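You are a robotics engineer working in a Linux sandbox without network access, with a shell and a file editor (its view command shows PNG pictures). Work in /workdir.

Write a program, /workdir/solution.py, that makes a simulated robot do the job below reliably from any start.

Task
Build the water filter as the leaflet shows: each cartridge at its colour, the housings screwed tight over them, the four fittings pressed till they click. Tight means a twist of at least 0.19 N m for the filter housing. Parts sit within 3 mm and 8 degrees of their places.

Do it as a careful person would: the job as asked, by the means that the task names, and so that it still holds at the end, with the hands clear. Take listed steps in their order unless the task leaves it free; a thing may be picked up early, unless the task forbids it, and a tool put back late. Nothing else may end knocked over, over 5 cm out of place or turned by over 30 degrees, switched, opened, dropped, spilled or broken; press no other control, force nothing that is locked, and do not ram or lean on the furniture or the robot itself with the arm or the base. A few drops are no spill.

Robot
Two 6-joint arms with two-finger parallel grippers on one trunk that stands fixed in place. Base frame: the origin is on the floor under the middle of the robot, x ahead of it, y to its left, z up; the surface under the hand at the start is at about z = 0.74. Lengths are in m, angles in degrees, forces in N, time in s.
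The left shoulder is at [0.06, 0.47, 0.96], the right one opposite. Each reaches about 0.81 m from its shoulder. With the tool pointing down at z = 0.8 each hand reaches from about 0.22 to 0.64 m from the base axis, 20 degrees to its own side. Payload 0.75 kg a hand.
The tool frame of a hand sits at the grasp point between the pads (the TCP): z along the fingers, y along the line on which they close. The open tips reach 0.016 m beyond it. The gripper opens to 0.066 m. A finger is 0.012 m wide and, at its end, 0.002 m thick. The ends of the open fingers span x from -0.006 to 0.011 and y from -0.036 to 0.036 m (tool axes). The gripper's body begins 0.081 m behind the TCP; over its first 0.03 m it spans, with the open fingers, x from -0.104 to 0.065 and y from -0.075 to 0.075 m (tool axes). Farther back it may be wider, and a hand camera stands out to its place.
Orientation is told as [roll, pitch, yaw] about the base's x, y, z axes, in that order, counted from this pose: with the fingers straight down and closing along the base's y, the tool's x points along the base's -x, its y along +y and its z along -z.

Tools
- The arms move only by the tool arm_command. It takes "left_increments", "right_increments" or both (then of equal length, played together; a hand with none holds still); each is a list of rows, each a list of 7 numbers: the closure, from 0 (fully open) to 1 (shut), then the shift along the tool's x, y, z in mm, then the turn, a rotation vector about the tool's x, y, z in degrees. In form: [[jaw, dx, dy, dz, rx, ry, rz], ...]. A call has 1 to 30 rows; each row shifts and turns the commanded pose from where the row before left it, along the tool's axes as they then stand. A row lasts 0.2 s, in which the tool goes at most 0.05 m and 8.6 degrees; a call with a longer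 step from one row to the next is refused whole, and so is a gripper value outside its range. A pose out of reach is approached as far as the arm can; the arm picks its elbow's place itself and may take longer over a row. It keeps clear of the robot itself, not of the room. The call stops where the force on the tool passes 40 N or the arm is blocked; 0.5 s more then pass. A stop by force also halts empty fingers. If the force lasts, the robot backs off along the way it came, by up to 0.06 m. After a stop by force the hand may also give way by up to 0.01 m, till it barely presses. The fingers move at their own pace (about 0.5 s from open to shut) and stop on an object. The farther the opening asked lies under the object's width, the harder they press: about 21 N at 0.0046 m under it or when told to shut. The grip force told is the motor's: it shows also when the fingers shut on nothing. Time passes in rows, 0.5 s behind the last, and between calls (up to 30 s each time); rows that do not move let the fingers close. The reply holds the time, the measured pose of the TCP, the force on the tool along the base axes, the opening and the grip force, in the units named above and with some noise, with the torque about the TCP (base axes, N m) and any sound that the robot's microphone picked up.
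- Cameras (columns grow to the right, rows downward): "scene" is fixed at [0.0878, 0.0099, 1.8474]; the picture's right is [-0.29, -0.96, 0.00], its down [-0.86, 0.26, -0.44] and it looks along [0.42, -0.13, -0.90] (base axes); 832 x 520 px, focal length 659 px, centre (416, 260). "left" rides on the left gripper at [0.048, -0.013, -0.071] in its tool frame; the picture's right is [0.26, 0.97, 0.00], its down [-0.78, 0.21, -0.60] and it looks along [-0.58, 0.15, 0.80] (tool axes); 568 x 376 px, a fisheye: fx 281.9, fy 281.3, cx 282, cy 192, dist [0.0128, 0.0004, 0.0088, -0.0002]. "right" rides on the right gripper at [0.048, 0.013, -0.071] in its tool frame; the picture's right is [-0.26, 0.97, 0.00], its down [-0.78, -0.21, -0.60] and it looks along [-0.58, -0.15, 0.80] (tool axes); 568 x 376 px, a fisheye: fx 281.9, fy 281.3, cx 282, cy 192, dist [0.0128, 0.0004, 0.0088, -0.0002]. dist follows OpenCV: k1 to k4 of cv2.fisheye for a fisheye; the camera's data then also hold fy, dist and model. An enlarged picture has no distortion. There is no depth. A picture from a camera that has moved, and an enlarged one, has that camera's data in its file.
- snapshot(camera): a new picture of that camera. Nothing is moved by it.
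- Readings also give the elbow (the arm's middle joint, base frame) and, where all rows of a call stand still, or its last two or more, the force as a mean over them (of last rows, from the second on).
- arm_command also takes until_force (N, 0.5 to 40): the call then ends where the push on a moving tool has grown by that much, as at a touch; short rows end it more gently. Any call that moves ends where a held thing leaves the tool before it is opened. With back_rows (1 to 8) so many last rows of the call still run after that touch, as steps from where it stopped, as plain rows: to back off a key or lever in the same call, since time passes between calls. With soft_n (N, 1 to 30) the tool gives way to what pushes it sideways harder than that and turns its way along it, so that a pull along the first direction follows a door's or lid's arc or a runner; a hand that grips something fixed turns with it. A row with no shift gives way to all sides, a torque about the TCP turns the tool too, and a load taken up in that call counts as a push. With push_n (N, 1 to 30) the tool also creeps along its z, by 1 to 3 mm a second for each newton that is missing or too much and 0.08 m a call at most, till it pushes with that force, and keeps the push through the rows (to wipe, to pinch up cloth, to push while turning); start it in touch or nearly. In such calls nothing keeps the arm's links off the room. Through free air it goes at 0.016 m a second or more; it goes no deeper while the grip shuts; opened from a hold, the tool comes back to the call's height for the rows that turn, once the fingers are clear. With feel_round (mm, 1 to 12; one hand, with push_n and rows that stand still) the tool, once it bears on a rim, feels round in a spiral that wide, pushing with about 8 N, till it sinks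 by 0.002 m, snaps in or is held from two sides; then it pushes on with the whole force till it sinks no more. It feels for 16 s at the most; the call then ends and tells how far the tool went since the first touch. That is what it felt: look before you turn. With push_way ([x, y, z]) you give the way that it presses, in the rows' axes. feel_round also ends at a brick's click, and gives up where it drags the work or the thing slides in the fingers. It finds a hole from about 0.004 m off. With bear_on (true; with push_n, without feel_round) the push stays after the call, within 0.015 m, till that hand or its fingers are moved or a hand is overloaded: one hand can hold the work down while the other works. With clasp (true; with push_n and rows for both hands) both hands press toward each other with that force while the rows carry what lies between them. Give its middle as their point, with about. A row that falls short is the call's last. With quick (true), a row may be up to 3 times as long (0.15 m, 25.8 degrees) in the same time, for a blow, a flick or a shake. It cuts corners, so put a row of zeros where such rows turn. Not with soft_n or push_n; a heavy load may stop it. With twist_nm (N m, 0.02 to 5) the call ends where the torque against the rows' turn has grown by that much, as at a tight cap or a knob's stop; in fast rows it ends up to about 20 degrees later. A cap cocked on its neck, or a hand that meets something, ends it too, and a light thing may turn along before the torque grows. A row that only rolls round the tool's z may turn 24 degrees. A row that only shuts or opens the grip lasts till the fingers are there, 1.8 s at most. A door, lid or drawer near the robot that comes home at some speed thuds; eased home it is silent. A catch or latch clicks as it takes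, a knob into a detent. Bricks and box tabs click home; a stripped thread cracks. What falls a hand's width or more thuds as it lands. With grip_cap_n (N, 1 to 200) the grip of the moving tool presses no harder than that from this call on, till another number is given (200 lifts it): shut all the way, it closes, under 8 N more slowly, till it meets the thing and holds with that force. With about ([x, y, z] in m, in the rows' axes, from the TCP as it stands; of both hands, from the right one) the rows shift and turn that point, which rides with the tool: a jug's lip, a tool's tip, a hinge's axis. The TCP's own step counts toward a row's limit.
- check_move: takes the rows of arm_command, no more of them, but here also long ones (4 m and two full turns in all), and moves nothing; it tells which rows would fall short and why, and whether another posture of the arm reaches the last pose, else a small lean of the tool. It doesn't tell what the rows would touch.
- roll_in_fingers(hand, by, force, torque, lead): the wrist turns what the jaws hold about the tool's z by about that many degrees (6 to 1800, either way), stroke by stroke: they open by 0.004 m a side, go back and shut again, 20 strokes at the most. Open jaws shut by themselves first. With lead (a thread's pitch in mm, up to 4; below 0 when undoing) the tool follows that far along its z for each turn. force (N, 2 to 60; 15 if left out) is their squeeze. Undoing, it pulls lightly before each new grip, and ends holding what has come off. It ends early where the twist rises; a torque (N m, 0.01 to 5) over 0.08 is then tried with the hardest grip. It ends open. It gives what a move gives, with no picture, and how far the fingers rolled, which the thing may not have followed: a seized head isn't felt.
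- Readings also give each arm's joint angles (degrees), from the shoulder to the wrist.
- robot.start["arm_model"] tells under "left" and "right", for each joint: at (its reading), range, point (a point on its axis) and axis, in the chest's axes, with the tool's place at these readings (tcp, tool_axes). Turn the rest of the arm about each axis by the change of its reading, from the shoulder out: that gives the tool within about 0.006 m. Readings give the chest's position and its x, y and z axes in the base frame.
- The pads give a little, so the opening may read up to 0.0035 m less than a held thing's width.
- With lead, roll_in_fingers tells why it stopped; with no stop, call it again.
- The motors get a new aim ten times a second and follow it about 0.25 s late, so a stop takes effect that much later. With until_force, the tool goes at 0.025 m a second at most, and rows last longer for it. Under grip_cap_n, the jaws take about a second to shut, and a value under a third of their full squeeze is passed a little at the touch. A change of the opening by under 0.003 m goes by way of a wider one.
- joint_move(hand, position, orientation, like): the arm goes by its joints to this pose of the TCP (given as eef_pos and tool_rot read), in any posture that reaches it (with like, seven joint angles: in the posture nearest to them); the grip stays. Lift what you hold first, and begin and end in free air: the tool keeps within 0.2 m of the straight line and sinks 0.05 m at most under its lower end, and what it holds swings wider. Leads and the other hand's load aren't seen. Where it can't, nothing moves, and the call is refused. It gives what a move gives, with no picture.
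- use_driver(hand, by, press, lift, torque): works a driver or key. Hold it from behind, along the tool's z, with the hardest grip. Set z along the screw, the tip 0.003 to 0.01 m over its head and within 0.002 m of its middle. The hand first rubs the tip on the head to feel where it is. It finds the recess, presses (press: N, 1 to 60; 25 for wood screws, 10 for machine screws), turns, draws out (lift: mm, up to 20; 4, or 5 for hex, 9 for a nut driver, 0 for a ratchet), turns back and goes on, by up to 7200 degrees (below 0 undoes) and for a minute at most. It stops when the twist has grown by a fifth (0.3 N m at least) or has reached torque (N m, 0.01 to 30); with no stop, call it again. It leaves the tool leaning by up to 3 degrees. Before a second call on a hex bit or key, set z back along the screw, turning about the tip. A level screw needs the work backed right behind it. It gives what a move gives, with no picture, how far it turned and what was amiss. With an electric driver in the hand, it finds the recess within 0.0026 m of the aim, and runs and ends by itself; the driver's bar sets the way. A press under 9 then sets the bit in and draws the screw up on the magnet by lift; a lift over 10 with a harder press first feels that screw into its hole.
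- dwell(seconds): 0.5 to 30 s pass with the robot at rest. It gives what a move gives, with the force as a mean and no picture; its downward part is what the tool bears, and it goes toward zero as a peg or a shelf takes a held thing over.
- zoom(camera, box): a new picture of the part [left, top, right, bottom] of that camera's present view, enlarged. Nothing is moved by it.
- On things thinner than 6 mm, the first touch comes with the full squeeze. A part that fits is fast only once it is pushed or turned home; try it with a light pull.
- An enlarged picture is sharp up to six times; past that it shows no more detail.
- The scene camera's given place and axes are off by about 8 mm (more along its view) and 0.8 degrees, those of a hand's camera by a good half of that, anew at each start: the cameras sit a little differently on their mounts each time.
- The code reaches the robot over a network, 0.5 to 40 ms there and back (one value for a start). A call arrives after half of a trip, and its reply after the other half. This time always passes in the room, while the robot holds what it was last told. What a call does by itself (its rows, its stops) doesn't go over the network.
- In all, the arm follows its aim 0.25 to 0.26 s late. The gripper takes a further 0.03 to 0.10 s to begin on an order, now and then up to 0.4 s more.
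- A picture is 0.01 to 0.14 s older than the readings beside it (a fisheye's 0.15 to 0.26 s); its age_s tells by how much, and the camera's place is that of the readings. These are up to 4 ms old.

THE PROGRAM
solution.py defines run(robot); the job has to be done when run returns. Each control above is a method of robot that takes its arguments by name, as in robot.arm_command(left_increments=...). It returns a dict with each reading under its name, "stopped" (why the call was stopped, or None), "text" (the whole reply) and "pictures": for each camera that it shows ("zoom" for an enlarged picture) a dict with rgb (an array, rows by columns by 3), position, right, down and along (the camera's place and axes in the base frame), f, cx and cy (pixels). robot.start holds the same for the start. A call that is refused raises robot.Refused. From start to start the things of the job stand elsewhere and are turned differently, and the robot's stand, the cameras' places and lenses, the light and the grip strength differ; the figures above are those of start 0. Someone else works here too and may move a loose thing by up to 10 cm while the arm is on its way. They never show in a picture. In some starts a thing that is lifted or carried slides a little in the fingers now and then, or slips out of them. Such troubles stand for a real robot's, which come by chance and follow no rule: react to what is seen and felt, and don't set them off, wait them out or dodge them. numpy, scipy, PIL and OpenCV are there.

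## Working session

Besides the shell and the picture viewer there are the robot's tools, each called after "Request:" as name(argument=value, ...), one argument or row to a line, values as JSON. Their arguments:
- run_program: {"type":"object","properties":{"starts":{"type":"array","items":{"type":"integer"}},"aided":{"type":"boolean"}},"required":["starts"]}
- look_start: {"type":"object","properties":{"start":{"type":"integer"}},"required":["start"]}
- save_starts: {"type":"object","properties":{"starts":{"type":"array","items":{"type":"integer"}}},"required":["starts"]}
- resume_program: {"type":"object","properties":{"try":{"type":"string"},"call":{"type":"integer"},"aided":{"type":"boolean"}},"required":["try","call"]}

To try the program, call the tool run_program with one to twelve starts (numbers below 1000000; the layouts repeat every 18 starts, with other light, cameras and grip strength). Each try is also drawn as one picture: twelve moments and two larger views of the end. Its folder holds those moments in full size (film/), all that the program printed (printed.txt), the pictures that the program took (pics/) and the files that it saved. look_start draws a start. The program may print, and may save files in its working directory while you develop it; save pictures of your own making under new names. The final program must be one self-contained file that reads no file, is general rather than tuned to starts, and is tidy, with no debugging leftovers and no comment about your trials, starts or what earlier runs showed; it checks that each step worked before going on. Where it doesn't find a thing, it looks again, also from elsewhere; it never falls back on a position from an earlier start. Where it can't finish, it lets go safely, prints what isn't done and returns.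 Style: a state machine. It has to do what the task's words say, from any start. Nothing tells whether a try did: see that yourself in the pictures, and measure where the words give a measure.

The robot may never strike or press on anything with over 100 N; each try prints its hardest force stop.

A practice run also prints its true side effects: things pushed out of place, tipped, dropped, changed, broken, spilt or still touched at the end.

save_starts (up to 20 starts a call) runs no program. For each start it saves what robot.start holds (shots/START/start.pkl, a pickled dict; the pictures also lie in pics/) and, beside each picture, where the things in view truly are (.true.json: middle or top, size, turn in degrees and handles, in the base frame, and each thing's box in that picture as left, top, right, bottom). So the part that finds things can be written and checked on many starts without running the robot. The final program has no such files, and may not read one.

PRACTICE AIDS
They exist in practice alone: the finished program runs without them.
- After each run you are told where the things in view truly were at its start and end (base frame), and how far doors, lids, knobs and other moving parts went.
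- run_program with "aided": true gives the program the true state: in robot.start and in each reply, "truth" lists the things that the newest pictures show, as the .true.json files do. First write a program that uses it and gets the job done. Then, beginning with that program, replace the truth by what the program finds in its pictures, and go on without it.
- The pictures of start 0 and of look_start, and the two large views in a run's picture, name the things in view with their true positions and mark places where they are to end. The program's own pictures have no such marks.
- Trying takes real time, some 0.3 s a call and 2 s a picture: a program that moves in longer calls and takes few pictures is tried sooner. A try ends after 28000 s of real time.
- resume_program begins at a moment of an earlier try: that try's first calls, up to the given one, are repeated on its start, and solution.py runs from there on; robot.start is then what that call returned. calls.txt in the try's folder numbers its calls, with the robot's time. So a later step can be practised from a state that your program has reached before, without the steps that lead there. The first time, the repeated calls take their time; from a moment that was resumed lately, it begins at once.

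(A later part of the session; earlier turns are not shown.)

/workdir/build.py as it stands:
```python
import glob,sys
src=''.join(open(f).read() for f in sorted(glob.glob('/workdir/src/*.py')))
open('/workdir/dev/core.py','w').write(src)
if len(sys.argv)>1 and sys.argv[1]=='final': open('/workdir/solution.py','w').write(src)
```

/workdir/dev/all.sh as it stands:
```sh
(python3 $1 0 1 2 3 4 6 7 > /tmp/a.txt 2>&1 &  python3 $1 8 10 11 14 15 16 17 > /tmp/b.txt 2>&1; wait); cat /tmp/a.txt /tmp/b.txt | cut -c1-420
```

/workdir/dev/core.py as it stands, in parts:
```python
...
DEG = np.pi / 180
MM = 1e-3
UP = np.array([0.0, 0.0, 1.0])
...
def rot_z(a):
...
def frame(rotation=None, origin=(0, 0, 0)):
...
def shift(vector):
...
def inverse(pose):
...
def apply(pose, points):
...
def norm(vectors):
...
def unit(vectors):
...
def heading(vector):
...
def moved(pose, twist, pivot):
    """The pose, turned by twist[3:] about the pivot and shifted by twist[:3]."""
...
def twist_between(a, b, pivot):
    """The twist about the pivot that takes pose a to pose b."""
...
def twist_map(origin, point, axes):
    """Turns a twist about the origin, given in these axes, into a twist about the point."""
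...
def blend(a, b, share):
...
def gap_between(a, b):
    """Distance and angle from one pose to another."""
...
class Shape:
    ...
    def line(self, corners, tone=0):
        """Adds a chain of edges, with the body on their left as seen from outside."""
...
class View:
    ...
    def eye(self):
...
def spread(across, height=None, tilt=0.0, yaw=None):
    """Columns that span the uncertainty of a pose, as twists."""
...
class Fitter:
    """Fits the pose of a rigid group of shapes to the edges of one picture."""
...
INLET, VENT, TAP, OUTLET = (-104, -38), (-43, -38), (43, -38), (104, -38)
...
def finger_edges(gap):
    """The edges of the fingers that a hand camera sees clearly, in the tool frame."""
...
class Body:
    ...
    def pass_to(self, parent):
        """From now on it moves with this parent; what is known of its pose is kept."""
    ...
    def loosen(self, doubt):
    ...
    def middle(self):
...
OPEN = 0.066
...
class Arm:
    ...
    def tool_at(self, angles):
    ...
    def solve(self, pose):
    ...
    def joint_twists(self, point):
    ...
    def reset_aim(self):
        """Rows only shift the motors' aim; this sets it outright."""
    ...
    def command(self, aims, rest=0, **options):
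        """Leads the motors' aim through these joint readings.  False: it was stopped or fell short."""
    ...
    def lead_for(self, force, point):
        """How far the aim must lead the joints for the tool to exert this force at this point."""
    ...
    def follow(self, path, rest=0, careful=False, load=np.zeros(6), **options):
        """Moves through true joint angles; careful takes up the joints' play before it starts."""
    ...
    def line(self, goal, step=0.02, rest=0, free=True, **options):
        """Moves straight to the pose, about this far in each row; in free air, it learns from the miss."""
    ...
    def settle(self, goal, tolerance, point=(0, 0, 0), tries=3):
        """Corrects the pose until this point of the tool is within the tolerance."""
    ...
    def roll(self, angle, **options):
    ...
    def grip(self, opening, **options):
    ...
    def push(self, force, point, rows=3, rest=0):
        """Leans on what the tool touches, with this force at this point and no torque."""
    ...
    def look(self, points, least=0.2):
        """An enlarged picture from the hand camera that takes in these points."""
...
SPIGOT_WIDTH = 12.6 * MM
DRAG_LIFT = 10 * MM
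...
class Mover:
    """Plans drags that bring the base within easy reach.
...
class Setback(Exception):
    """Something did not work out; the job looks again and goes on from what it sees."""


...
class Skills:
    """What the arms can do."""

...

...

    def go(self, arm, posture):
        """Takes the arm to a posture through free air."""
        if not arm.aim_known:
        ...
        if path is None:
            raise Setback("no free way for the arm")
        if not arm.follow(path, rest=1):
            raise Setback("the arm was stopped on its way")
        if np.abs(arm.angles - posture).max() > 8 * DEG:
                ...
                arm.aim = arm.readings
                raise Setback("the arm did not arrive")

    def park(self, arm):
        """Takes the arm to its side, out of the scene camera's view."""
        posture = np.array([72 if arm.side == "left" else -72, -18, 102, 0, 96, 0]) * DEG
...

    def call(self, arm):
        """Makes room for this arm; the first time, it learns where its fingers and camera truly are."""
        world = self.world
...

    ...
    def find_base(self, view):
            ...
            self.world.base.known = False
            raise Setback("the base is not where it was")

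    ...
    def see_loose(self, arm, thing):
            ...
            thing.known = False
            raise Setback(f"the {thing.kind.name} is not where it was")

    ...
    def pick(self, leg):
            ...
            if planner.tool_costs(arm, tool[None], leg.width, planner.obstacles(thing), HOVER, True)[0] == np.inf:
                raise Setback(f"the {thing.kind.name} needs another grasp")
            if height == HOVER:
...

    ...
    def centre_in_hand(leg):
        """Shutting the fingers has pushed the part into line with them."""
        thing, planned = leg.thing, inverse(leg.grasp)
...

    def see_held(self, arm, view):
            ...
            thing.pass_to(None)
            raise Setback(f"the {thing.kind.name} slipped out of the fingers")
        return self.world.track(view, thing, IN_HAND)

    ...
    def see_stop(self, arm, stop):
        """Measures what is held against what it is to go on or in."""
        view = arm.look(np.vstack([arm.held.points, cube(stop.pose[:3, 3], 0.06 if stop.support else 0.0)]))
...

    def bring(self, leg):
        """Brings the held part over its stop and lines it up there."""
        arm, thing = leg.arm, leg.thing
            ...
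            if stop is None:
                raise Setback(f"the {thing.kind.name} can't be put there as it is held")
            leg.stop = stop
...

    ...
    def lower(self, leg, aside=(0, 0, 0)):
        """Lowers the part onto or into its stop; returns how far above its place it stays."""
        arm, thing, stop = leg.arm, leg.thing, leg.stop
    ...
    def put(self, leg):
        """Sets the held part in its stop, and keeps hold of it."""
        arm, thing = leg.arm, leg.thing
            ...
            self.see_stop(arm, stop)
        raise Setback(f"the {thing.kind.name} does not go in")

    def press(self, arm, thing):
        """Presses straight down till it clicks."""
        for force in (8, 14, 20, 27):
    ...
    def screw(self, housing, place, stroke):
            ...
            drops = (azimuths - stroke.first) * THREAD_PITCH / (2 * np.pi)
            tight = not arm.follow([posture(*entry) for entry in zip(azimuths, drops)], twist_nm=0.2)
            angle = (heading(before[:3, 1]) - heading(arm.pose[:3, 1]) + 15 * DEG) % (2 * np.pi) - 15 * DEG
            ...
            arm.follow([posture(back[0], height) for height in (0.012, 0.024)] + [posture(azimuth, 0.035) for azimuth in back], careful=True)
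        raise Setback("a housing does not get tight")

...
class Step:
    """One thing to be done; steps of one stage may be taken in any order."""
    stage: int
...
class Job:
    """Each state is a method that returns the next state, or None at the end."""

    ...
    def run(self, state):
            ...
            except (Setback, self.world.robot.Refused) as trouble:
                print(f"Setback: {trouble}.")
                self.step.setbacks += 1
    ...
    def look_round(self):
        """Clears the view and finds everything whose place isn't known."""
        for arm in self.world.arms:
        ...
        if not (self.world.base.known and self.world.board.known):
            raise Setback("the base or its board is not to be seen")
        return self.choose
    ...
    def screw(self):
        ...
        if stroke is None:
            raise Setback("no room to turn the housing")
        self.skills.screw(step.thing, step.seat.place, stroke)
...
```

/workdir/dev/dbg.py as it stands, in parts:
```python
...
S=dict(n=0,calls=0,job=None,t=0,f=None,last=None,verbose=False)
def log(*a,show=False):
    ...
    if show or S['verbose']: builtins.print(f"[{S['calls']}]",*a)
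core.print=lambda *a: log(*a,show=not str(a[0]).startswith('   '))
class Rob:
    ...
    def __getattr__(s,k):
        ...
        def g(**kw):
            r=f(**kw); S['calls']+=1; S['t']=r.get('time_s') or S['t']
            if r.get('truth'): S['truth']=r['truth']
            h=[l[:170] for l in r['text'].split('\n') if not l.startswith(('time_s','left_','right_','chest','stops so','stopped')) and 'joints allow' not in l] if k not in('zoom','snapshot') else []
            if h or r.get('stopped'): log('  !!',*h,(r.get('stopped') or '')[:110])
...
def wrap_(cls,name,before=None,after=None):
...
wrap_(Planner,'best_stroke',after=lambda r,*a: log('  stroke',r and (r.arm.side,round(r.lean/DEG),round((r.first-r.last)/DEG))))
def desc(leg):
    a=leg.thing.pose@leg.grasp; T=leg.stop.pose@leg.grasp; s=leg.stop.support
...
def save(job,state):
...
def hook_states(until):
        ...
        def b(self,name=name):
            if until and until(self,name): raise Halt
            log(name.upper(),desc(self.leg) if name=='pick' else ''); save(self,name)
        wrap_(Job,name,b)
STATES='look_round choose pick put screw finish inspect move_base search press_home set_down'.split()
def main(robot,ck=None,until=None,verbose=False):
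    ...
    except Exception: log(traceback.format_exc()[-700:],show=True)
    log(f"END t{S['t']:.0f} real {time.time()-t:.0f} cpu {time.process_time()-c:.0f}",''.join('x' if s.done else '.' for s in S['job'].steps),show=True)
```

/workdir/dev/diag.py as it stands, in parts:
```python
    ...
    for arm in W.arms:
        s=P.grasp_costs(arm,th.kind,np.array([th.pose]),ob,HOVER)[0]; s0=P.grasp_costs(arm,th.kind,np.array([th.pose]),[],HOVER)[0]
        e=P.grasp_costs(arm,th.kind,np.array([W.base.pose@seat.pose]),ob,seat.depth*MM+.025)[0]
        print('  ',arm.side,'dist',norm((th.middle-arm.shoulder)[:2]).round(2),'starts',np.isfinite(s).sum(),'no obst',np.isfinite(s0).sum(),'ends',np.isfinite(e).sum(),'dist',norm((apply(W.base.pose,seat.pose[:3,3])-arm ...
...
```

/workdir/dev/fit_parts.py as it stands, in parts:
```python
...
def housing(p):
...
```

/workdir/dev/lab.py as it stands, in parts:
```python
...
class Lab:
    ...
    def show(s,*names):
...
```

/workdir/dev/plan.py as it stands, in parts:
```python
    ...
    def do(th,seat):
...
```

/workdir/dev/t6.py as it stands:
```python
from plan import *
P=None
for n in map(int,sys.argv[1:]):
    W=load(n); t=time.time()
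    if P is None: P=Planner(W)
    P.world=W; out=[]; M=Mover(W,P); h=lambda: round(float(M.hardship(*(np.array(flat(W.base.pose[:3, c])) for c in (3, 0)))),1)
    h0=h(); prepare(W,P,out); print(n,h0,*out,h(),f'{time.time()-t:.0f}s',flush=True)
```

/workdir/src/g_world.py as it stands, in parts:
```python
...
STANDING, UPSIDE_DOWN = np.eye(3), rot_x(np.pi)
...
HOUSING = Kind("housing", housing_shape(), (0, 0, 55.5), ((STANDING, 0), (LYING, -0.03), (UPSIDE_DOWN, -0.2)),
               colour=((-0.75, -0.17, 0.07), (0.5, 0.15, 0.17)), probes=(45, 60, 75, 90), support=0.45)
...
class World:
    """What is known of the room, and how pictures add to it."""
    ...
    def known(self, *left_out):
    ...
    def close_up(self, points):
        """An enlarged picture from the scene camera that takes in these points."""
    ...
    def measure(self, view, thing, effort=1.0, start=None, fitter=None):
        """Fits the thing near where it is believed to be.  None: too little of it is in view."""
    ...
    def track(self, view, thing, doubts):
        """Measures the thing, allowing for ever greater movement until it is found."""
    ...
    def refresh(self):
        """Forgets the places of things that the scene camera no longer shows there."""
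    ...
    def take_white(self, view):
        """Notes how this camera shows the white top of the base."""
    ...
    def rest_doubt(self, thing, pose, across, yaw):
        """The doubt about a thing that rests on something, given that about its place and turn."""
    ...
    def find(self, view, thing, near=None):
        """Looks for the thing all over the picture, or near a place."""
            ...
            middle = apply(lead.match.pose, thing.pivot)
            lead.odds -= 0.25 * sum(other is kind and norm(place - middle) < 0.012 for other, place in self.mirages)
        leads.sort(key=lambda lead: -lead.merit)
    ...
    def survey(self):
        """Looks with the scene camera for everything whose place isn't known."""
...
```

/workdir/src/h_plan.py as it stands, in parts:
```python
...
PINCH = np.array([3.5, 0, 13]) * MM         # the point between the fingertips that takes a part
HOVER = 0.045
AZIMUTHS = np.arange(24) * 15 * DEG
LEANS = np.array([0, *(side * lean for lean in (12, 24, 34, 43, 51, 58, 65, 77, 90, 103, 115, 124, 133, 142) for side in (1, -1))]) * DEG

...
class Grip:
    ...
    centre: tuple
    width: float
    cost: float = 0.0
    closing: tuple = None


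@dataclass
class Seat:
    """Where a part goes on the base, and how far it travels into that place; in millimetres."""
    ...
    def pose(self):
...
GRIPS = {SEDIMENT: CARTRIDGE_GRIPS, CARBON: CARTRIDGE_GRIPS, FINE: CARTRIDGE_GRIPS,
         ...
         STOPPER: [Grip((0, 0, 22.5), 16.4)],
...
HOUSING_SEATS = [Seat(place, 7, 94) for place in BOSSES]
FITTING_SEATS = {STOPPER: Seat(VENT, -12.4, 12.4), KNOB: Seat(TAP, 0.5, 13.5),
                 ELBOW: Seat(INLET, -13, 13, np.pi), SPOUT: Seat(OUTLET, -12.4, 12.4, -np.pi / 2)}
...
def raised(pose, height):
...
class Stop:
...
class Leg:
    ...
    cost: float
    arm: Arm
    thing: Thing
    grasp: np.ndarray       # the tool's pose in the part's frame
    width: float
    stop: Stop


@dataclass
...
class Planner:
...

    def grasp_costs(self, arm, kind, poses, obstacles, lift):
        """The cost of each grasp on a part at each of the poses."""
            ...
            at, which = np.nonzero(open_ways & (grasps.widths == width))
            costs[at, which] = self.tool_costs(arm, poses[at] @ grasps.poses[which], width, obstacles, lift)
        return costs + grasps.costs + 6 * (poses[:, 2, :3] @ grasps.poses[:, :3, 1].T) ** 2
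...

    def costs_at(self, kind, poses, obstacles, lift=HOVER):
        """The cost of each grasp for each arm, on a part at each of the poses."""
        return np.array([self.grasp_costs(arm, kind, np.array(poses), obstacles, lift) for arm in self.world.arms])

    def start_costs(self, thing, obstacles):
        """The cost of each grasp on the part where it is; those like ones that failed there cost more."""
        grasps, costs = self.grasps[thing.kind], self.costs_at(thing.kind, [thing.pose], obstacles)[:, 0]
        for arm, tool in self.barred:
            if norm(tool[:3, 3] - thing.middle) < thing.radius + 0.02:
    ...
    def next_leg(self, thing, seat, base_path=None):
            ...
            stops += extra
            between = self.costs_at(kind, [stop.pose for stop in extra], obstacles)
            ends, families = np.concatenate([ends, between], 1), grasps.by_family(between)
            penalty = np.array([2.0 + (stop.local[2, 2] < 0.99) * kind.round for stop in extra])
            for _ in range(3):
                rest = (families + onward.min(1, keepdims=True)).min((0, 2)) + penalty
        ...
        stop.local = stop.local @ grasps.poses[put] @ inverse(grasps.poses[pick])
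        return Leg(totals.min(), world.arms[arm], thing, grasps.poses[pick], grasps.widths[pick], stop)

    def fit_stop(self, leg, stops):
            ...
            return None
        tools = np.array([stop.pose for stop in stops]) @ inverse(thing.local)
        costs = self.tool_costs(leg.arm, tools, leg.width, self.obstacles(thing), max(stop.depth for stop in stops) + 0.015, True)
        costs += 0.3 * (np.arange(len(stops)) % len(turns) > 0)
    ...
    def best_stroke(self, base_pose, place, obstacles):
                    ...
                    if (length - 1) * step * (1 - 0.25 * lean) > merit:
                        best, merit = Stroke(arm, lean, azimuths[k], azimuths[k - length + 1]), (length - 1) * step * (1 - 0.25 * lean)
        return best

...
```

View /workdir/pics/a.png

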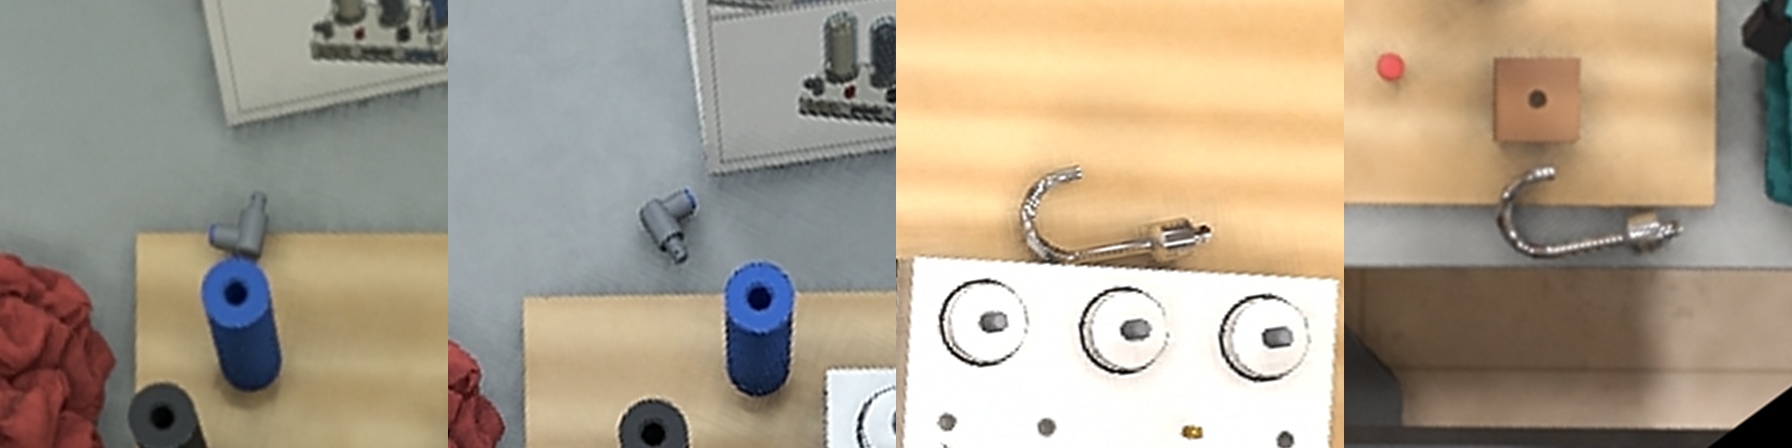

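```bash
cd /workdir; python3 - <<'E'
p='src/h_plan.py'; s=open(p).read()
s=s.replace('''HOVER = 0.045
''','''HOVER = 0.045
GRAZE = 2.5 * MM                            # so much a grasp may be missed by where the fingertips meet the table
''')
s=s.replace('''    def grasp_costs(self, arm, kind, poses, obstacles, lift):''','''    def grasp_costs(self, arm, kind, poses, obstacles, lift, lenient):''')
s=s.replace('''poses[at] @ grasps.poses[which], width, obstacles, lift)''','''poses[at] @ grasps.poses[which], width, obstacles, lift, lenient)''')
s=s.replace('''    def costs_at(self, kind, poses, obstacles, lift=HOVER):
        """The cost of each grasp for each arm, on a part at each of the poses."""
        return np.array([self.grasp_costs(arm, kind, np.array(poses), obstacles, lift) for arm in self.world.arms])
''','''    def costs_at(self, kind, poses, obstacles, lift=HOVER, lenient=False):
        """The cost of each grasp for each arm, on a part at each of the poses."""
        return np.array([self.grasp_costs(arm, kind, np.array(poses), obstacles, lift, lenient) for arm in self.world.arms])
''')
s=s.replace('''        grasps, costs = self.grasps[thing.kind], self.costs_at(thing.kind, [thing.pose], obstacles)[:, 0]
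''','''        grasps = self.grasps[thing.kind]
        costs = np.minimum(self.costs_at(thing.kind, [thing.pose], obstacles),
                           self.costs_at(thing.kind, [raised(thing.pose, GRAZE)], obstacles, 0.025, True) + 3)[:, 0]
''')
s=s.replace('''            between = self.costs_at(kind, [stop.pose for stop in extra], obstacles)
''','''            between = self.costs_at(kind, [stop.pose for stop in extra], obstacles)
            if starts.min() > 3:
                between = np.minimum(between, self.costs_at(kind, [raised(stop.pose, GRAZE) for stop in extra], obstacles, 0.025, True) + 3)
''')
s=s.replace('''    width: float
    stop: Stop

''','''    width: float
    stop: Stop
    origin: Stop            # where the part was taken from
    failures: int = 0

''')
s=s.replace("grasps.poses[pick], grasps.widths[pick], stop)","grasps.poses[pick], grasps.widths[pick], stop, Stop(None, thing.pose, 0.0))")
s=s.replace('''    arm: Arm
    lean: float
    first: float            # azimuths in the frame of the base; the hand turns from first down to last
    last: float
''','''    arm: Arm
    place: tuple
    lean: float
    first: float            # azimuths in the frame of the base; the hand turns from first down to last
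    last: float
    at: float               # where it is now
''')
s=s.replace('''                        best, merit = Stroke(arm, lean, azimuths[k], azimuths[k - length + 1]), (length - 1) * step * (1 - 0.25 * lean)
''','''                        best = Stroke(arm, place, lean, azimuths[k], azimuths[k - length + 1], azimuths[k])
                        merit = (length - 1) * step * (1 - 0.25 * lean)
''')
s=s.replace('''        tools = np.array([stop.pose for stop in stops]) @ inverse(thing.local)
''','''        tools = raised(np.array([stop.pose for stop in stops]) @ inverse(thing.local), GRAZE)
''')
s=s.replace("KNOB: Seat(TAP, 0.5, 13.5)","KNOB: Seat(TAP, 1.5, 12.5)")
open(p,'w').write(s)
p='src/g_world.py'; s=open(p).read()
s=s.replace("lead.odds -= 0.25 * sum(","lead.odds -= 0.1 * sum(")
open(p,'w').write(s)
E
cat > src/i_skills.py <<'E'


# ------------------------------------------------------------------------------------ skills

NUDGED = (spread(0.5 * MM, 0.1 * MM, 0.05 * DEG, 0.2 * DEG), spread(8 * MM, 1 * MM, 0.3 * DEG, 3 * DEG))
SLID = [np.diag([*np.array(slip) * MM, *np.array(swing) * DEG])          # in the fingers, about the pinch
        for slip, swing in (((0.8, 0.4, 0.8), (1, 2, 1)), ((5, 1, 5), (6, 10, 6)), ((7, 1, 7), (10, 35, 10)))]
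LOOSE_THREAD = 930 * DEG        # so far a housing turns freely
TIGHT = 0.37                    # N m, as read with the wrist's own friction


class Setback(Exception):
    """Something did not work out; the job looks again and goes on from what it sees."""


def cube(centre, half):
    return centre + np.vstack([np.eye(3), -np.eye(3)]) * half


class Skills:
    """What the arms can do."""

    def __init__(self, world, planner):
        self.world, self.planner = world, planner

    # -- getting about

    def go(self, arm, posture):
        """Takes the arm to a posture through free air."""
        if not arm.aim_known:
            arm.reset_aim()
        path = self.planner.route(arm, posture)
        if path is None:
            raise Setback("no free way for the arm")
        if not arm.follow(path, rest=1):
            raise Setback("the arm was stopped on its way")
        if np.abs(arm.angles - posture).max() > 8 * DEG:
            arm.command([], rest=5)
            if np.abs(arm.angles - posture).max() > 8 * DEG:
                arm.aim, arm.aim_known = arm.readings, False
                raise Setback("the arm did not arrive")

    def park(self, arm):
        """Takes the arm to its side, out of the scene camera's view."""
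        posture = np.array([72 if arm.side == "left" else -72, -18, 102, 0, 96, 0]) * DEG
        if np.abs(arm.angles - posture).max() > 0.2:
            self.go(arm, posture)

    def nearest_arm(self, point):
        return min(self.world.arms, key=lambda arm: norm(point - arm.shoulder))

    def call(self, arm):
        """Makes room for this arm; the first time, it learns where its fingers and camera truly are."""
        world = self.world
        for other in world.arms:
            if other is not arm:
                self.park(other)
        if arm.calibrated:
            return
        earlier = []
        for _ in range(3):
            posture = self.planner.viewpoint(arm, world.base.middle, 0.22, earlier)
            if posture is None:
                break
            earlier.append(posture)
            self.go(arm, posture)
            self.see_fingers(arm)
            view = arm.look(world.base.points)
            if world.measure(view, world.base, 3) is False:
                self.find_base(view)
            world.take_white(view)
        arm.calibrated = True

    # -- looking

    def see_fingers(self, arm):
        view = arm.look(apply(arm.pose, [(0, 0.05, -0.02), (0, -0.05, -0.02), (0, 0, 0.03)]))
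        self.world.measure(view, self.world.fingers[arm], 3, fitter=Fitter(view, [(finger_edges(arm.gap), np.eye(4))], np.zeros(3)))

    def find_base(self, view):
        if self.world.track(view, self.world.base, NUDGED) is False:
            self.world.base.known = False
            raise Setback("the base is not where it was")

    def aim_camera(self, point, distance):
        """Brings the nearer hand camera to bear on a point; returns its arm, or None."""
        arm = self.nearest_arm(point)
        self.call(arm)
        posture = self.planner.viewpoint(arm, point, distance, [arm.angles])
        if posture is not None:
            self.go(arm, posture)
            return arm
        return None

    def see_loose(self, arm, thing):
        world = self.world
        view = arm.look(cube(thing.middle, thing.radius + 0.02))
        doubts = [world.rest_doubt(thing, thing.pose, across, across / thing.radius) for across in (0.7 * MM, 6 * MM)]
        if world.track(view, thing, [0.4 * doubts[0], doubts[1]]) is False:
            thing.known = False
            world.mirages.append((thing.kind, thing.middle))
            raise Setback(f"the {thing.kind.name} is not where it was")

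    def check_hold(self, leg):
        arm, thing = leg.arm, leg.thing
        if arm.gap < 4 * MM:
            arm.held, thing.known = None, False
            thing.pass_to(None)
            raise Setback(f"the {thing.kind.name} slipped out of the fingers")

    def see_held(self, leg, view):
        self.check_hold(leg)
        thing = leg.thing
        to_middle = twist_map(PINCH, apply(thing.local, thing.pivot), np.eye(3))
        return self.world.track(view, thing, [to_middle @ doubt for doubt in SLID])

    def see_stop(self, leg):
        """Measures what is held against what it is to go on or in."""
        arm, stop = leg.arm, leg.stop
        view = arm.look(np.vstack([leg.thing.points, cube(stop.pose[:3, 3], 0.06 if stop.support else 0.0)]))
        if stop.support is self.world.base:
            self.find_base(view)
        elif stop.support is not None:
            self.world.track(view, stop.support, NUDGED)
        self.see_held(leg, view)

    def see_seated(self, arm, thing):
        view = arm.look(np.vstack([thing.points, cube(thing.pose[:3, 3], 0.06)]))
        self.find_base(view)
        return self.world.track(view, thing, (spread(1 * MM, tilt=2 * DEG), spread(5 * MM, tilt=8 * DEG)))

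    # -- picking

    def take_hold(self, arm, tool, width, name):
        """Comes down to the tool pose and shuts the fingers on something of this width."""
        arm.settle(raised(tool, 0.018), 3 * MM, PINCH, 1)
        arm.line(tool, 0.006)
        arm.settle(tool, 1.5 * MM, PINCH, 2)
        if norm(apply(arm.pose, PINCH) - apply(tool, PINCH)) < 6 * MM:
            arm.grip(0)
            if abs(arm.gap + 1.5 * MM - width) < 4.5 * MM:
                return
        self.planner.barred.append((arm, tool))
        self.let_go(arm, width)
        raise Setback(f"the fingers missed the {name}")

    def let_go(self, arm, width):
        arm.grip(opening_for(width))
        arm.held = None
        arm.line(raised(arm.pose, HOVER), 0.012, rest=1)

    def pick(self, leg):
        arm, thing, planner = leg.arm, leg.thing, self.planner
        self.call(arm)
        arm.jaw = 1 - opening_for(leg.width) / OPEN
        height = HOVER if np.isfinite(planner.strain(arm, (thing.pose @ leg.grasp)[None], (HOVER,))) else 0.025
        self.go(arm, arm.solve(raised(thing.pose @ leg.grasp, height)))
        for above in (height, 0.018):
            if above < height:
                arm.settle(raised(thing.pose @ leg.grasp, height), 5 * MM, PINCH, 1)
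                arm.line(raised(thing.pose @ leg.grasp, above), 0.012, rest=1)
            self.see_loose(arm, thing)
            tool = thing.pose @ leg.grasp
            if planner.tool_costs(arm, raised(tool, GRAZE + 1 * MM)[None], leg.width, planner.obstacles(thing), 0.02, True)[0] == np.inf:
                raise Setback(f"the {thing.kind.name} needs another grasp")
        leg.origin = Stop(None, thing.pose, 0.0)
        self.take_hold(arm, tool, leg.width, thing.kind.name)
        arm.held = thing
        thing.pass_to(arm)
        self.centre_in_hand(leg)
        arm.line(raised(arm.pose, height), 0.012, rest=1)
        if not self.see_held(leg, arm.look(thing.points)):
            planner.barred.append((arm, tool))

    @staticmethod
    def centre_in_hand(leg):
        """Shutting the fingers has pushed the part into line with them."""
        thing, planned = leg.thing, inverse(leg.grasp)
        change = twist_between(thing.local, planned, PINCH) * (0, 1, 0, 0.7, 0, 0.7)
        thing.local = moved(thing.local, change, PINCH)
        thing.loosen(np.diag([0.7 * MM, 0.7 * MM, 0.7 * MM, 3 * DEG, 2.5 * DEG, 3 * DEG]))

    # -- putting

    def bring(self, leg):
        """Brings the held part over its stop and lines it up there."""
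        arm, thing = leg.arm, leg.thing
        for height in (0.022, 0.022, 0.005) if leg.stop.depth else (0.022,):
            stop = self.planner.fit_stop(leg, [leg.stop])
            if stop is None:
                leg.failures += 1
                raise Setback(f"the {thing.kind.name} can't be put there as it is held")
            leg.stop = stop
            tool = raised(stop.pose, stop.depth + height) @ inverse(thing.local)
            distance, angle = gap_between(arm.pose, tool)
            if distance > 0.035 or angle > 12 * DEG:
                self.go(arm, arm.solve(tool))
            elif distance > 3 * MM or angle > 1.5 * DEG:
                arm.line(tool, 0.006, rest=1)
            else:
                continue
            self.see_stop(leg)

    @staticmethod
    def height_over(leg):
        thing, stop = leg.thing, leg.stop
        return (inverse(stop.pose) @ thing.pose)[2, 3] if stop.support else thing.middle[2] - apply(stop.pose, thing.pivot)[2]

    def lower(self, leg, aside):
        """Lowers the part onto or into its stop; returns how far above its place it stays."""
        arm, thing, stop = leg.arm, leg.thing, leg.stop
        rest = shift(aside) @ stop.pose @ inverse(thing.local)
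        arm.settle(raised(rest, self.height_over(leg)), (0.7 if stop.depth else 4) * MM, thing.local[:3, 3], 2)
        stages = [(stop.depth - 0.006, 0.003), (min(stop.depth - 0.006, 0.008), 0.01), (-0.004, 0.004)]
        for height, step in stages if stop.depth else [(-0.003, 0.005)]:
            if self.height_over(leg) > height + 1 * MM:
                arm.line(raised(rest, height), step, free=False)
                if self.height_over(leg) > max(height, 0) + 4.5 * MM:
                    break
        return self.height_over(leg)

    def put(self, leg):
        """Sets the held part in its stop, and keeps hold of it."""
        arm, thing = leg.arm, leg.thing
        for attempt in range(6):
            self.bring(leg)
            stop = leg.stop
            aside = 1.3 * MM * (attempt > 1) * rot_z(attempt * np.pi / 2) @ unit((thing.middle - arm.camera.pose[:3, 3]) * (1, 1, 0))
            if self.lower(leg, aside) < 7 * MM or not stop.depth:
                return self.check_hold(leg)
            arm.line(raised(arm.pose, stop.depth + 0.012 - self.height_over(leg)), 0.006, rest=1)
            thing.loosen(spread(1 * MM, tilt=2 * DEG))
            self.see_stop(leg)
        leg.failures += 1
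        raise Setback(f"the {thing.kind.name} does not go in")

    @staticmethod
    def press(leg):
        """Presses straight down till it clicks."""
        for force in (6, 11, 17, 24, 32):
            if not leg.arm.clicked:
                leg.arm.push(-UP * force, leg.thing.pose[:3, 3])

    def leave(self, leg):
        """Eases off, lets go of the part and draws back."""
        arm, thing, base = leg.arm, leg.thing, self.world.base
        arm.push(-UP * 1.5, thing.pose[:3, 3] if leg.stop.depth else thing.middle, rows=2)
        thing.pass_to(base if leg.stop.support is base else None)
        self.let_go(arm, leg.width)

    # -- screwing

    def screw_tool(self, stroke, azimuth):
        return self.world.base.pose @ self.planner.screw_grasp(stroke.place, stroke.lean, azimuth)

    def see_boss(self, stroke):
        self.find_base(stroke.arm.look(cube(apply(self.world.base.pose, np.array([*stroke.place, 0]) * MM), 0.11)))

    def span(self, stroke):
        """Brings the open fingers round the top of a housing."""
        arm = stroke.arm
        self.call(arm)
        arm.jaw = 0.0
        self.go(arm, arm.solve(raised(self.screw_tool(stroke, stroke.at), 0.035)))
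        self.see_boss(stroke)
        arm.settle(raised(self.screw_tool(stroke, stroke.at), 0.035), 3 * MM, PINCH, 1)
        arm.line(self.screw_tool(stroke, stroke.at), 0.009)

    def swing(self, stroke, azimuth, **options):
        """Turns the hand about the housing's axis to this azimuth."""
        arm = stroke.arm
        azimuths = np.linspace(stroke.at, azimuth, int(abs(azimuth - stroke.at) / (7 * DEG)) + 2)
        postures = np.array([arm.solve(self.screw_tool(stroke, each)) for each in azimuths])
        if stroke.lean:
            arrived = arm.follow(postures[1:], careful=True, **options)
        else:
            arrived = arm.roll(stroke.at - azimuth, **options)
        stroke.at = azimuth if arrived else azimuths[norm(postures - arm.angles).argmin()]

    def turn(self, stroke, loose):
        """One stroke, brisk for this angle and then by feel.  Returns the angle and whether it got tight."""
        arm, torque = stroke.arm, 0.0
        if stroke.at - stroke.last < 15 * DEG:
            self.swing(stroke, stroke.first)
            self.see_boss(stroke)
        arm.settle(self.screw_tool(stroke, stroke.at), 2 * MM, PINCH, 2)
        arm.grip(0)
        if abs(arm.gap - 53 * MM) > 4 * MM:
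            self.let_go(arm, OPEN)
            raise Setback("the fingers missed the housing")
        begin = stroke.at
        if not stroke.lean:
            arm.push(-UP * 3, arm.pose[:3, 3], rows=1)
        for _ in range(60):
            if stroke.at <= stroke.last or torque > TIGHT:
                break
            angle = 5 * DEG if torque > 0.16 or loose is None and stroke.at == begin else max((loose or 0) - (begin - stroke.at), 13 * DEG)
            self.swing(stroke, max(stroke.last, stroke.at - angle), **{"twist_nm": 0.4} if angle > 20 * DEG else {})
            torque = arm.twist / np.cos(stroke.lean)
        arm.grip(OPEN)
        return begin - stroke.at, torque > TIGHT

    # -- dragging

    def drag(self, drag):
        """Lifts one end of the base by its spigot and draws it along; stops if the board comes too."""
        world, arm = self.world, drag.arm
        self.call(arm)
        arm.jaw = 1 - opening_for(SPIGOT_WIDTH) / OPEN
        self.go(arm, arm.solve(raised(world.base.pose @ drag.grasp, 0.028)))
        self.find_base(arm.look(cube(apply(arm.pose, PINCH), 0.1)))
        self.take_hold(arm, world.base.pose @ drag.grasp, SPIGOT_WIDTH, "spigot")
        world.base.known = False
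        start = goal = arm.pose
        board, lift = world.board.middle, 5.0
        for share in (0, 0, 0, *np.linspace(0, 1, int(norm(drag.move) / 0.025) + 2)[1:]):
            before, goal, pinch = goal, shift(drag.move * share + UP * DRAG_LIFT) @ start, apply(arm.pose, PINCH)
            load = arm.lead_for(UP * lift + unit(drag.move) * 3 * (share > 0), pinch)
            arrived = arm.follow([arm.solve(blend(before, goal, k / 4)) for k in range(1, 5)], load=load)
            miss = apply(goal, PINCH) - apply(arm.pose, PINCH)
            lift = np.clip(lift + 0.8 * miss[2] / (arm.joint_twists(pinch)[2] @ arm.lead_for(UP, pinch)), 0, 20)
            if not arrived or arm.gap < 8 * MM or norm(miss) > 0.04:
                break
            if share and (world.track(world.close_up(world.board.points), world.board, NUDGED[1:]) is False
                          or norm(world.board.middle - board) > 0.012):
                break
        down = raised(arm.pose, start[2, 3] - arm.pose[2, 3])
        arm.follow([arm.solve(down)], load=arm.lead_for(UP * lift / 2, apply(down, PINCH)))
        arm.line(down, free=False)
        self.let_go(arm, SPIGOT_WIDTH)
E
cat > src/j_job.py <<'E'


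# ----------------------------------------------------------------------------- state machine

@dataclass(eq=False)
class Step:
    """One thing to be done; steps of one stage may be taken in any order."""
    stage: int
    kind: Kind
    seat: Seat
    thing: Thing = None     # the part, once it sits in this place
    turned: float = 0.0     # how far a housing has been screwed on
    proofs: int = 0         # strokes in a row that found it tight
    done: bool = False


class Job:
    """Each state is a method that returns the next state, or None at the end."""

    PATIENCE = 14           # setbacks and legs that one step may take

    def __init__(self, robot):
        self.world = World(robot)
        self.planner = Planner(self.world)
        self.mover = Mover(self.world, self.planner)
        self.skills = Skills(self.world, self.planner)
        self.steps = [Step(0, kind, seat) for kind, seat in CARTRIDGE_SEATS.items()]
        self.steps += [Step(1, HOUSING, seat) for seat in HOUSING_SEATS]
        self.steps += [Step(2 + number, kind, seat) for number, (kind, seat) in enumerate(FITTING_SEATS.items())]
        self.step = self.leg = self.drag = self.stroke = None
        self.efforts, self.drags_left, self.ready = 0, 3, False
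        self.fixed, self.searched, self.board_home = [], [], None

    def run(self, state):
        while state is not None:
            try:
                state = state()
            except (Setback, self.world.robot.Refused) as trouble:
                print(f"Setback: {trouble}.")
                self.efforts += 1
                state = self.choose if self.efforts < self.PATIENCE + 3 else self.report

    def holding(self):
        return self.leg is not None and self.leg.arm.held is not None

    def loose(self, kind=None):
        return [part for part in self.world.parts if part.parent is None and kind in (None, part.kind)]

    def due(self):
        """The steps that may be taken now; of the housings, the farthest comes first."""
        left = [step for step in self.steps if not step.done]
        due = [step for step in left if step.thing is not None] or [step for step in left if step.stage == left[0].stage]
        if due and due[0].kind is HOUSING:
            places = [apply(self.world.base.pose, step.seat.pose[:3, 3]) for step in due]
            return [due[np.argmax([norm(place - self.skills.nearest_arm(place).shoulder) for place in places])]]
        return due

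    # -- finding things

    def look_round(self):
        """Clears the view and finds everything whose place isn't known."""
        world = self.world
        for arm in world.arms:
            self.skills.park(arm)
        world.survey()
        if not (world.base.known and world.board.known):
            raise Setback("the base or its board is not to be seen")
        return self.choose if self.holding() or all(part.known for part in world.parts) else self.search

    def search(self):
        """Looks with the hand cameras, in one more place, for parts that the scene camera doesn't show."""
        world = self.world
        kinds = [step.kind for step in self.due()] if self.ready else GRIPS
        missing = [part for part in self.loose() if not part.known and part.kind in kinds]
        spots = [apply(world.board.pose, (x, y, 0)) for x in (-0.38, -0.19, 0, 0.19, 0.38) for y in (-0.14, 0.02, 0.18)]
        left = [number for number in range(len(spots)) if number not in self.searched]
        if not missing or not self.ready:
            self.searched = []
            return self.plan
        if not left:
            self.searched = []
            self.efforts += 3
            raise Setback(f"the {missing[0].kind.name} is not to be found")
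        self.searched.append(min(left, key=lambda number: norm(spots[number] - missing[0].middle)))
        spot = spots[self.searched[-1]]
        arm = self.skills.aim_camera(spot, 0.24)
        if arm is not None:
            view = arm.look(cube(spot, 0.15))
            for part in missing:
                world.find(view, part, spot)
        return self.search

    # -- deciding

    def choose(self):
        """Checks that things still are where they were."""
        world = self.world
        if self.holding():
            self.skills.check_hold(self.leg)
            self.leg.failures += 1
            if self.leg.failures > 2 or self.efforts >= self.PATIENCE:
                return self.set_down
            return self.put if world.base.known else self.look_round
        if not self.due() or self.efforts >= self.PATIENCE:
            return self.finish
        if world.base.known:
            world.refresh()
        kinds = [step.kind for step in self.due()] if self.ready else GRIPS
        if not (world.base.known and world.board.known) or any(not part.known for part in self.loose() if part.kind in kinds):
            return self.look_round
        return self.plan

    def plan(self):
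        """Plans the next leg of the job."""
        if not self.ready:
            return self.make_room
        due = self.due()
        if due[0].thing is not None:
            self.step = due[0]
            return self.screw
        choices = [(step, part) for step in due for part in self.loose(step.kind) if part.known]
        legs = [(leg, step) for step, part in choices for leg in [self.best_leg(part, step.seat)] if leg is not None]
        if not legs:
            part = choices[self.efforts % len(choices)][1]
            arm = self.skills.aim_camera(part.middle, 0.13 + part.radius)
            if arm is not None:
                self.skills.see_loose(arm, part)
            raise Setback(f"no way to take the {part.kind.name}")
        self.leg, self.step = min(legs, key=lambda entry: entry[0].cost)
        return self.pick

    def best_leg(self, part, seat):
        """A cartridge that lies may be stood up on either end."""
        leg = self.planner.next_leg(part, seat)
        if part.kind in CARTRIDGE_SEATS and part.pose[2, 2] < 0.7:
            flip = frame(UPSIDE_DOWN, 2 * part.pivot)
            part.local = part.local @ flip
            other = self.planner.next_leg(part, seat)
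            if other is not None and (leg is None or other.cost < leg.cost):
                return other
            part.local = part.local @ flip
        return leg

    def make_room(self):
        """Before the work: the base within easy reach, and the small parts clear of it."""
        world = self.world
        self.skills.call(self.skills.nearest_arm(world.base.middle))
        if self.board_home is None:
            self.board_home = world.board.middle
        may_drag = self.drags_left and self.efforts < 8 and norm(world.board.middle - self.board_home) < 0.022
        self.drag = self.mover.plan(self.fixed) if may_drag else None
        if self.drag and not self.drag.blockers:
            return self.move_base
        if self.drag:
            parts, path = self.drag.blockers, self.drag.path
        else:
            parts = [part for part in self.loose() if part.known and part.kind in FITTING_SEATS and part not in self.fixed]
            parts, path = [part for part in parts if self.planner.is_crowded(part)], [world.base.pose]
        if not parts or self.efforts > 10:
            self.ready, self.efforts = True, 0
            return self.choose
        seat = next(step.seat for step in self.steps if step.kind is parts[0].kind)
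        self.leg = self.planner.next_leg(parts[0], seat, path)
        if self.leg is None:
            self.fixed.append(parts[0])
            return self.make_room
        return self.pick

    # -- acting

    def move_base(self):
        self.skills.drag(self.drag)
        self.drags_left -= 1
        self.world.board.known = False
        return self.look_round

    def pick(self):
        self.skills.pick(self.leg)
        return self.put

    def put(self):
        self.leg.arm.clicked = False
        self.skills.put(self.leg)
        return self.seat if self.leg.stop.support is self.world.base else self.release

    def set_down(self):
        """Puts down a part that can't go where it was meant to."""
        leg, planner = self.leg, self.planner
        level = [stop for stop in planner.stopovers(leg.thing, planner.obstacles(leg.thing)) if stop.support is None]
        stop = planner.fit_stop(leg, level + [leg.origin])
        if stop is not None and leg.failures < 6:
            leg.stop = stop
            self.skills.put(leg)
        return self.release

    def release(self):
        """Leaves a part at a stop on its way."""
        leg = self.leg
        self.efforts += 1
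        self.skills.leave(leg)
        leg.thing.pass_to(None)
        leg.thing.loosen(spread(1 * MM, tilt=3 * DEG))
        self.skills.see_loose(leg.arm, leg.thing)
        return self.choose

    def seat(self):
        """Leaves a part on the base, a fitting pressed home, and checks how it sits."""
        leg, step, part = self.leg, self.step, self.leg.thing
        if step.kind in FITTING_SEATS:
            self.skills.press(leg)
        self.skills.leave(leg)
        step.thing = part
        try:
            seen = self.skills.see_seated(leg.arm, part)
        except Setback:
            seen = None
        if not self.sits_well(step, seen) or (step.kind in FITTING_SEATS and not leg.arm.clicked):
            step.thing = None
            part.pass_to(None)
            raise Setback(f"the {part.kind.name} does not sit in its place")
        part.put(step.seat.pose, spread(0.5 * MM, tilt=0.5 * DEG), self.world.base)
        if step.kind is not HOUSING:
            step.done, self.efforts = True, 0
        return self.choose

    @staticmethod
    def sits_well(step, seen):
        miss = inverse(step.seat.pose) @ step.thing.local
        offset = apply(miss, step.thing.pivot) - step.thing.pivot
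        turned = not step.kind.round and abs(heading(miss[:3, 0])) > 6.5 * DEG
        return seen is not False and norm(offset[:2]) < 6 * MM and offset[2] < 6 * MM and miss[2, 2] > np.cos(8 * DEG) and not turned

    def screw(self):
        """Brings a hand to a housing that stands on its thread."""
        place = self.step.seat.place
        inside = [step.thing for step in self.steps if step.seat.place == place]
        self.stroke = self.planner.best_stroke(self.world.base.pose, place, self.planner.obstacles(*inside))
        if self.stroke is None:
            raise Setback("no room to turn the housing")
        self.skills.span(self.stroke)
        return self.turn

    def turn(self):
        """One stroke.  The housing is tight once two grips in a row have found it so."""
        step = self.step
        angle, tight = self.skills.turn(self.stroke, None if step.proofs else LOOSE_THREAD - step.turned)
        step.turned += angle
        step.proofs = step.proofs + 1 if tight else 0
        if step.proofs < 2 and step.turned < 2 * LOOSE_THREAD:
            return self.turn
        self.skills.let_go(self.stroke.arm, OPEN)
        if step.proofs < 2:
            step.thing.pass_to(None)
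            step.thing, step.turned, step.proofs = None, 0.0, 0
            self.efforts += 3
            raise Setback("a housing does not get tight")
        step.thing.local = raised(step.seat.pose, -5.8 * MM)
        step.done, self.efforts = True, 0
        return self.choose

    # -- ending

    def finish(self):
        for arm in self.world.arms:
            self.skills.park(arm)
        return self.report

    def report(self):
        left = [step.kind.name for step in self.steps if not step.done]
        print(f"Not done: {', '.join(left)}." if left else "The filter is built.")


def run(robot):
    job = Job(robot)
    job.run(job.look_round)
E
python3 build.py; cd dev; sed -i 's/P.grasp_costs(arm,th.kind,np.array(\[th.pose\]),ob,HOVER)/P.grasp_costs(arm,th.kind,np.array([th.pose]),ob,HOVER,False)/; s/\[\],HOVER)\[0\]/[],HOVER,False)[0]/; s/seat.depth\*MM+.025)\[0\]/seat.depth*MM+.025,False)[0]/' diag.py; sh all.sh plan.py | sed 's/ ca:.*st:/ .. st:/'
```

```text
0 27s @0.41,-0.12,18 2s .. st:r12>12(0.2) kn:r12>12(0.1) el:NONE sp:r9>6t(8.4),r53>43h,r34>34
1 34s early-sp:r5>6t @0.42,-0.17,-93 9s .. st:l33>34(0.5) kn:r24>24(0.2) el:l29>30t(9.4),l6>6t,l26>64h,l34>34 sp:r38>58h(4.0),r43>43
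2 21s clear-sp:r46>51h DRAG-r34(-10,0) @0.51,-0.21,-40 10s .. st:r24>24(0.1) kn:r12>12(0.1) el:l6>2t(5.9),l26>64h,r16>16 sp:r34>34(0.4)
3 20s DRAG-r58(-10,-2) DRAG-r24(-5,-8) @0.47,-0.08,-62 3s .. st:r12>12(0.1) kn:r12>12(0.0) el:r8>24t(6.6),r42>48h,r16>16 sp:r47>51h(4.0),r43>43
4 33s @0.41,-0.23,-164 1s .. st:r24>24(0.0) kn:r18>43(0.2) el:r27>64h(4.9),r8>8 sp:r23>19t(6.5),l53>43h,r34>34
6 18s clear-kn:r0>0t clear-sp:r42>58h DRAG-r50(-12,-10) @0.42,-0.16,159 7s .. st:l51>51(1.2) kn:r24>24(0.1) el:l20>12h(2.8),r8>8 sp:r43>43(0.8)
7 26s clear-el:l27>64h DRAG-r58(-12,2) DRAG-r24(-2,-2) @0.45,-0.07,-30 6s .. st:r12>12(0.1) kn:r43>43(0.7) el:l34>34(0.4) sp:r4>16t(11.0),r53>43h,r34>34
8 34s clear-el:r27>26t DRAG-r24(-10,-2) @0.47,-0.15,-64 9s .. st:l43>43(0.8) kn:r9>12(0.0) el:r42>48h(3.0),r34>34 sp:r7>6t(5.5),r53>43h,r43>43
10 14s @0.47,-0.17,-90 1s .. st:r12>12(0.1) kn:r8>34(0.3) el:l26>64h(3.2),r24>24 sp:r54>43h(4.0),r34>34
11 23s @0.45,-0.18,-3 1s .. st:r12>12(0.1) kn:r12>12(0.3) el:r41>48h(4.1),r16>16 sp:r37>51h(3.6),r34>34
14 19s clear-st:r12>12h clear-sp:r34>58h DRAG-l43(-12,-5) @0.50,-0.12,-57 8s .. st:r12>12(0.1) kn:r12>12(0.1) el:r10>10t(5.5),r42>48h,r34>34 sp:l0>0h(2.9),r43>43
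15 33s @0.49,-0.11,-1 0s .. st:l43>43h(2.8),r24>24 kn:r24>24(0.1) el:r7>6t(5.4),r42>48h,r34>34 sp:l51>51h(6.5),l0>0h,r34>34
16 22s @0.38,-0.23,11 0s .. st:r12>12(0.1) kn:r34>34(0.3) el:l35>40t(7.6),l26>64h,r16>16 sp:r35>58h(4.3),r34>34
17 34s clear-ho:NONE clear-ca:l1>0t DRAG-l24(-10,2) @0.46,-0.04,-65 8s .. st:r12>12(0.1) kn:r13>12(0.0) el:l45>48t(13.6),l14>14t,l26>64h,l24>24 sp:r30>58h(6.3),r34>34
```

```bash
cd /workdir; wc -l src/*.py | tail -4; cat solution.py; python3 - <<'E'
p='dev/dbg.py'; s=open(p).read()
s=s.replace("STATES='look_round choose pick put screw finish inspect move_base search press_home set_down'.split()","STATES='look_round choose pick put screw finish inspect move_base search set_down seat release'.split()")
s=s.replace("log(name.upper(),desc(self.leg) if name=='pick' else ''); save(self,name)","log(name.upper(),desc(self.leg) if name=='pick' else (self.drag.arm.side,self.drag.move.round(3).tolist()) if name=='move_base' else ''); save(self,name)")
s=s.replace("def desc(leg):","""wrap_(Skills,'swing',after=lambda r,s,st,az,**k: log('   swing at %.0f twist %.2f'%(st.at/DEG,st.arm.twist/np.cos(st.lean)),'F',st.arm.force,'err',(apply(st.arm.pose,PINCH)-apply(s.screw_tool(st,st.at),PINCH))/MM))
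wrap_(Skills,'turn',after=lambda r,s,st,*a: log('  turn %.0f+%.0f'%(S['job'].step.turned/DEG,r[0]/DEG),r[1]))
def fol(r,s,path,*a,**k):
    if 'load' in k: log('   drag err',(s.pose[:3,3]-s.tool_at(path[-1])[:3,3])/MM,'F',s.force,'gap',s.gap)
wrap_(Arm,'follow',after=fol)
def places(r,w): log('  survey',*[f"{t.kind.name.split()[-1][:3]}{'' if t.known else '?'}({t.middle[0]*1e3:.0f},{t.middle[1]*1e3:.0f},{t.middle[2]*1e3:.0f};{np.degrees(np.arccos(np.clip(t.pose[2,2],-1,1))):.0f})" for t in w.things],'yaw %.0f'%(heading(w.base.pose[:,0])/DEG))
wrap_(World,'survey',after=places)
def desc(leg):""")
s=s.replace("core.print=lambda *a: log(*a,show=not str(a[0]).startswith('   '))","core.print=lambda *a: log(*a,show=not str(a[0]).startswith('Setback'))")
s=s.replace("""''.join('x' if s.done else '.' for s in S['job'].steps),show=True)""","""''.join('x' if s.done else '.' for s in S['job'].steps),'setbacks',open('log.txt').read().count('Setback:'),show=True)""")
open(p,'w').write(s)
E
cat > solution.py <<'E'
import sys
sys.path.insert(0,'/workdir/dev')
import dbg
def run(robot): dbg.main(robot)
E
cd dev; python3 -c "import dbg"; python3 -m pyflakes core.py 2>&1 | head
```

```text
   139 src/h_slide.py
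   330 src/i_skills.py
   275 src/j_job.py
  2507 total
import sys; sys.path.insert(0,'/workdir/dev')
from exp1 import run
python3.13: No module named pyflakes
```

```bash
cd /workdir; python3 - <<'E'
p='dev/dbg.py'; s=open(p).read()
s=s.replace("            if r.get('truth'): S['truth']=r['truth']\n","            if r.get('truth'): S['truth']=r['truth']; pickle.dump((S['calls'],r['truth']),open('truth.pkl','ab'))\n")
open(p,'w').write(s)
E
cd dev; python3 -c "import dbg"
```

```text
(no output)
```

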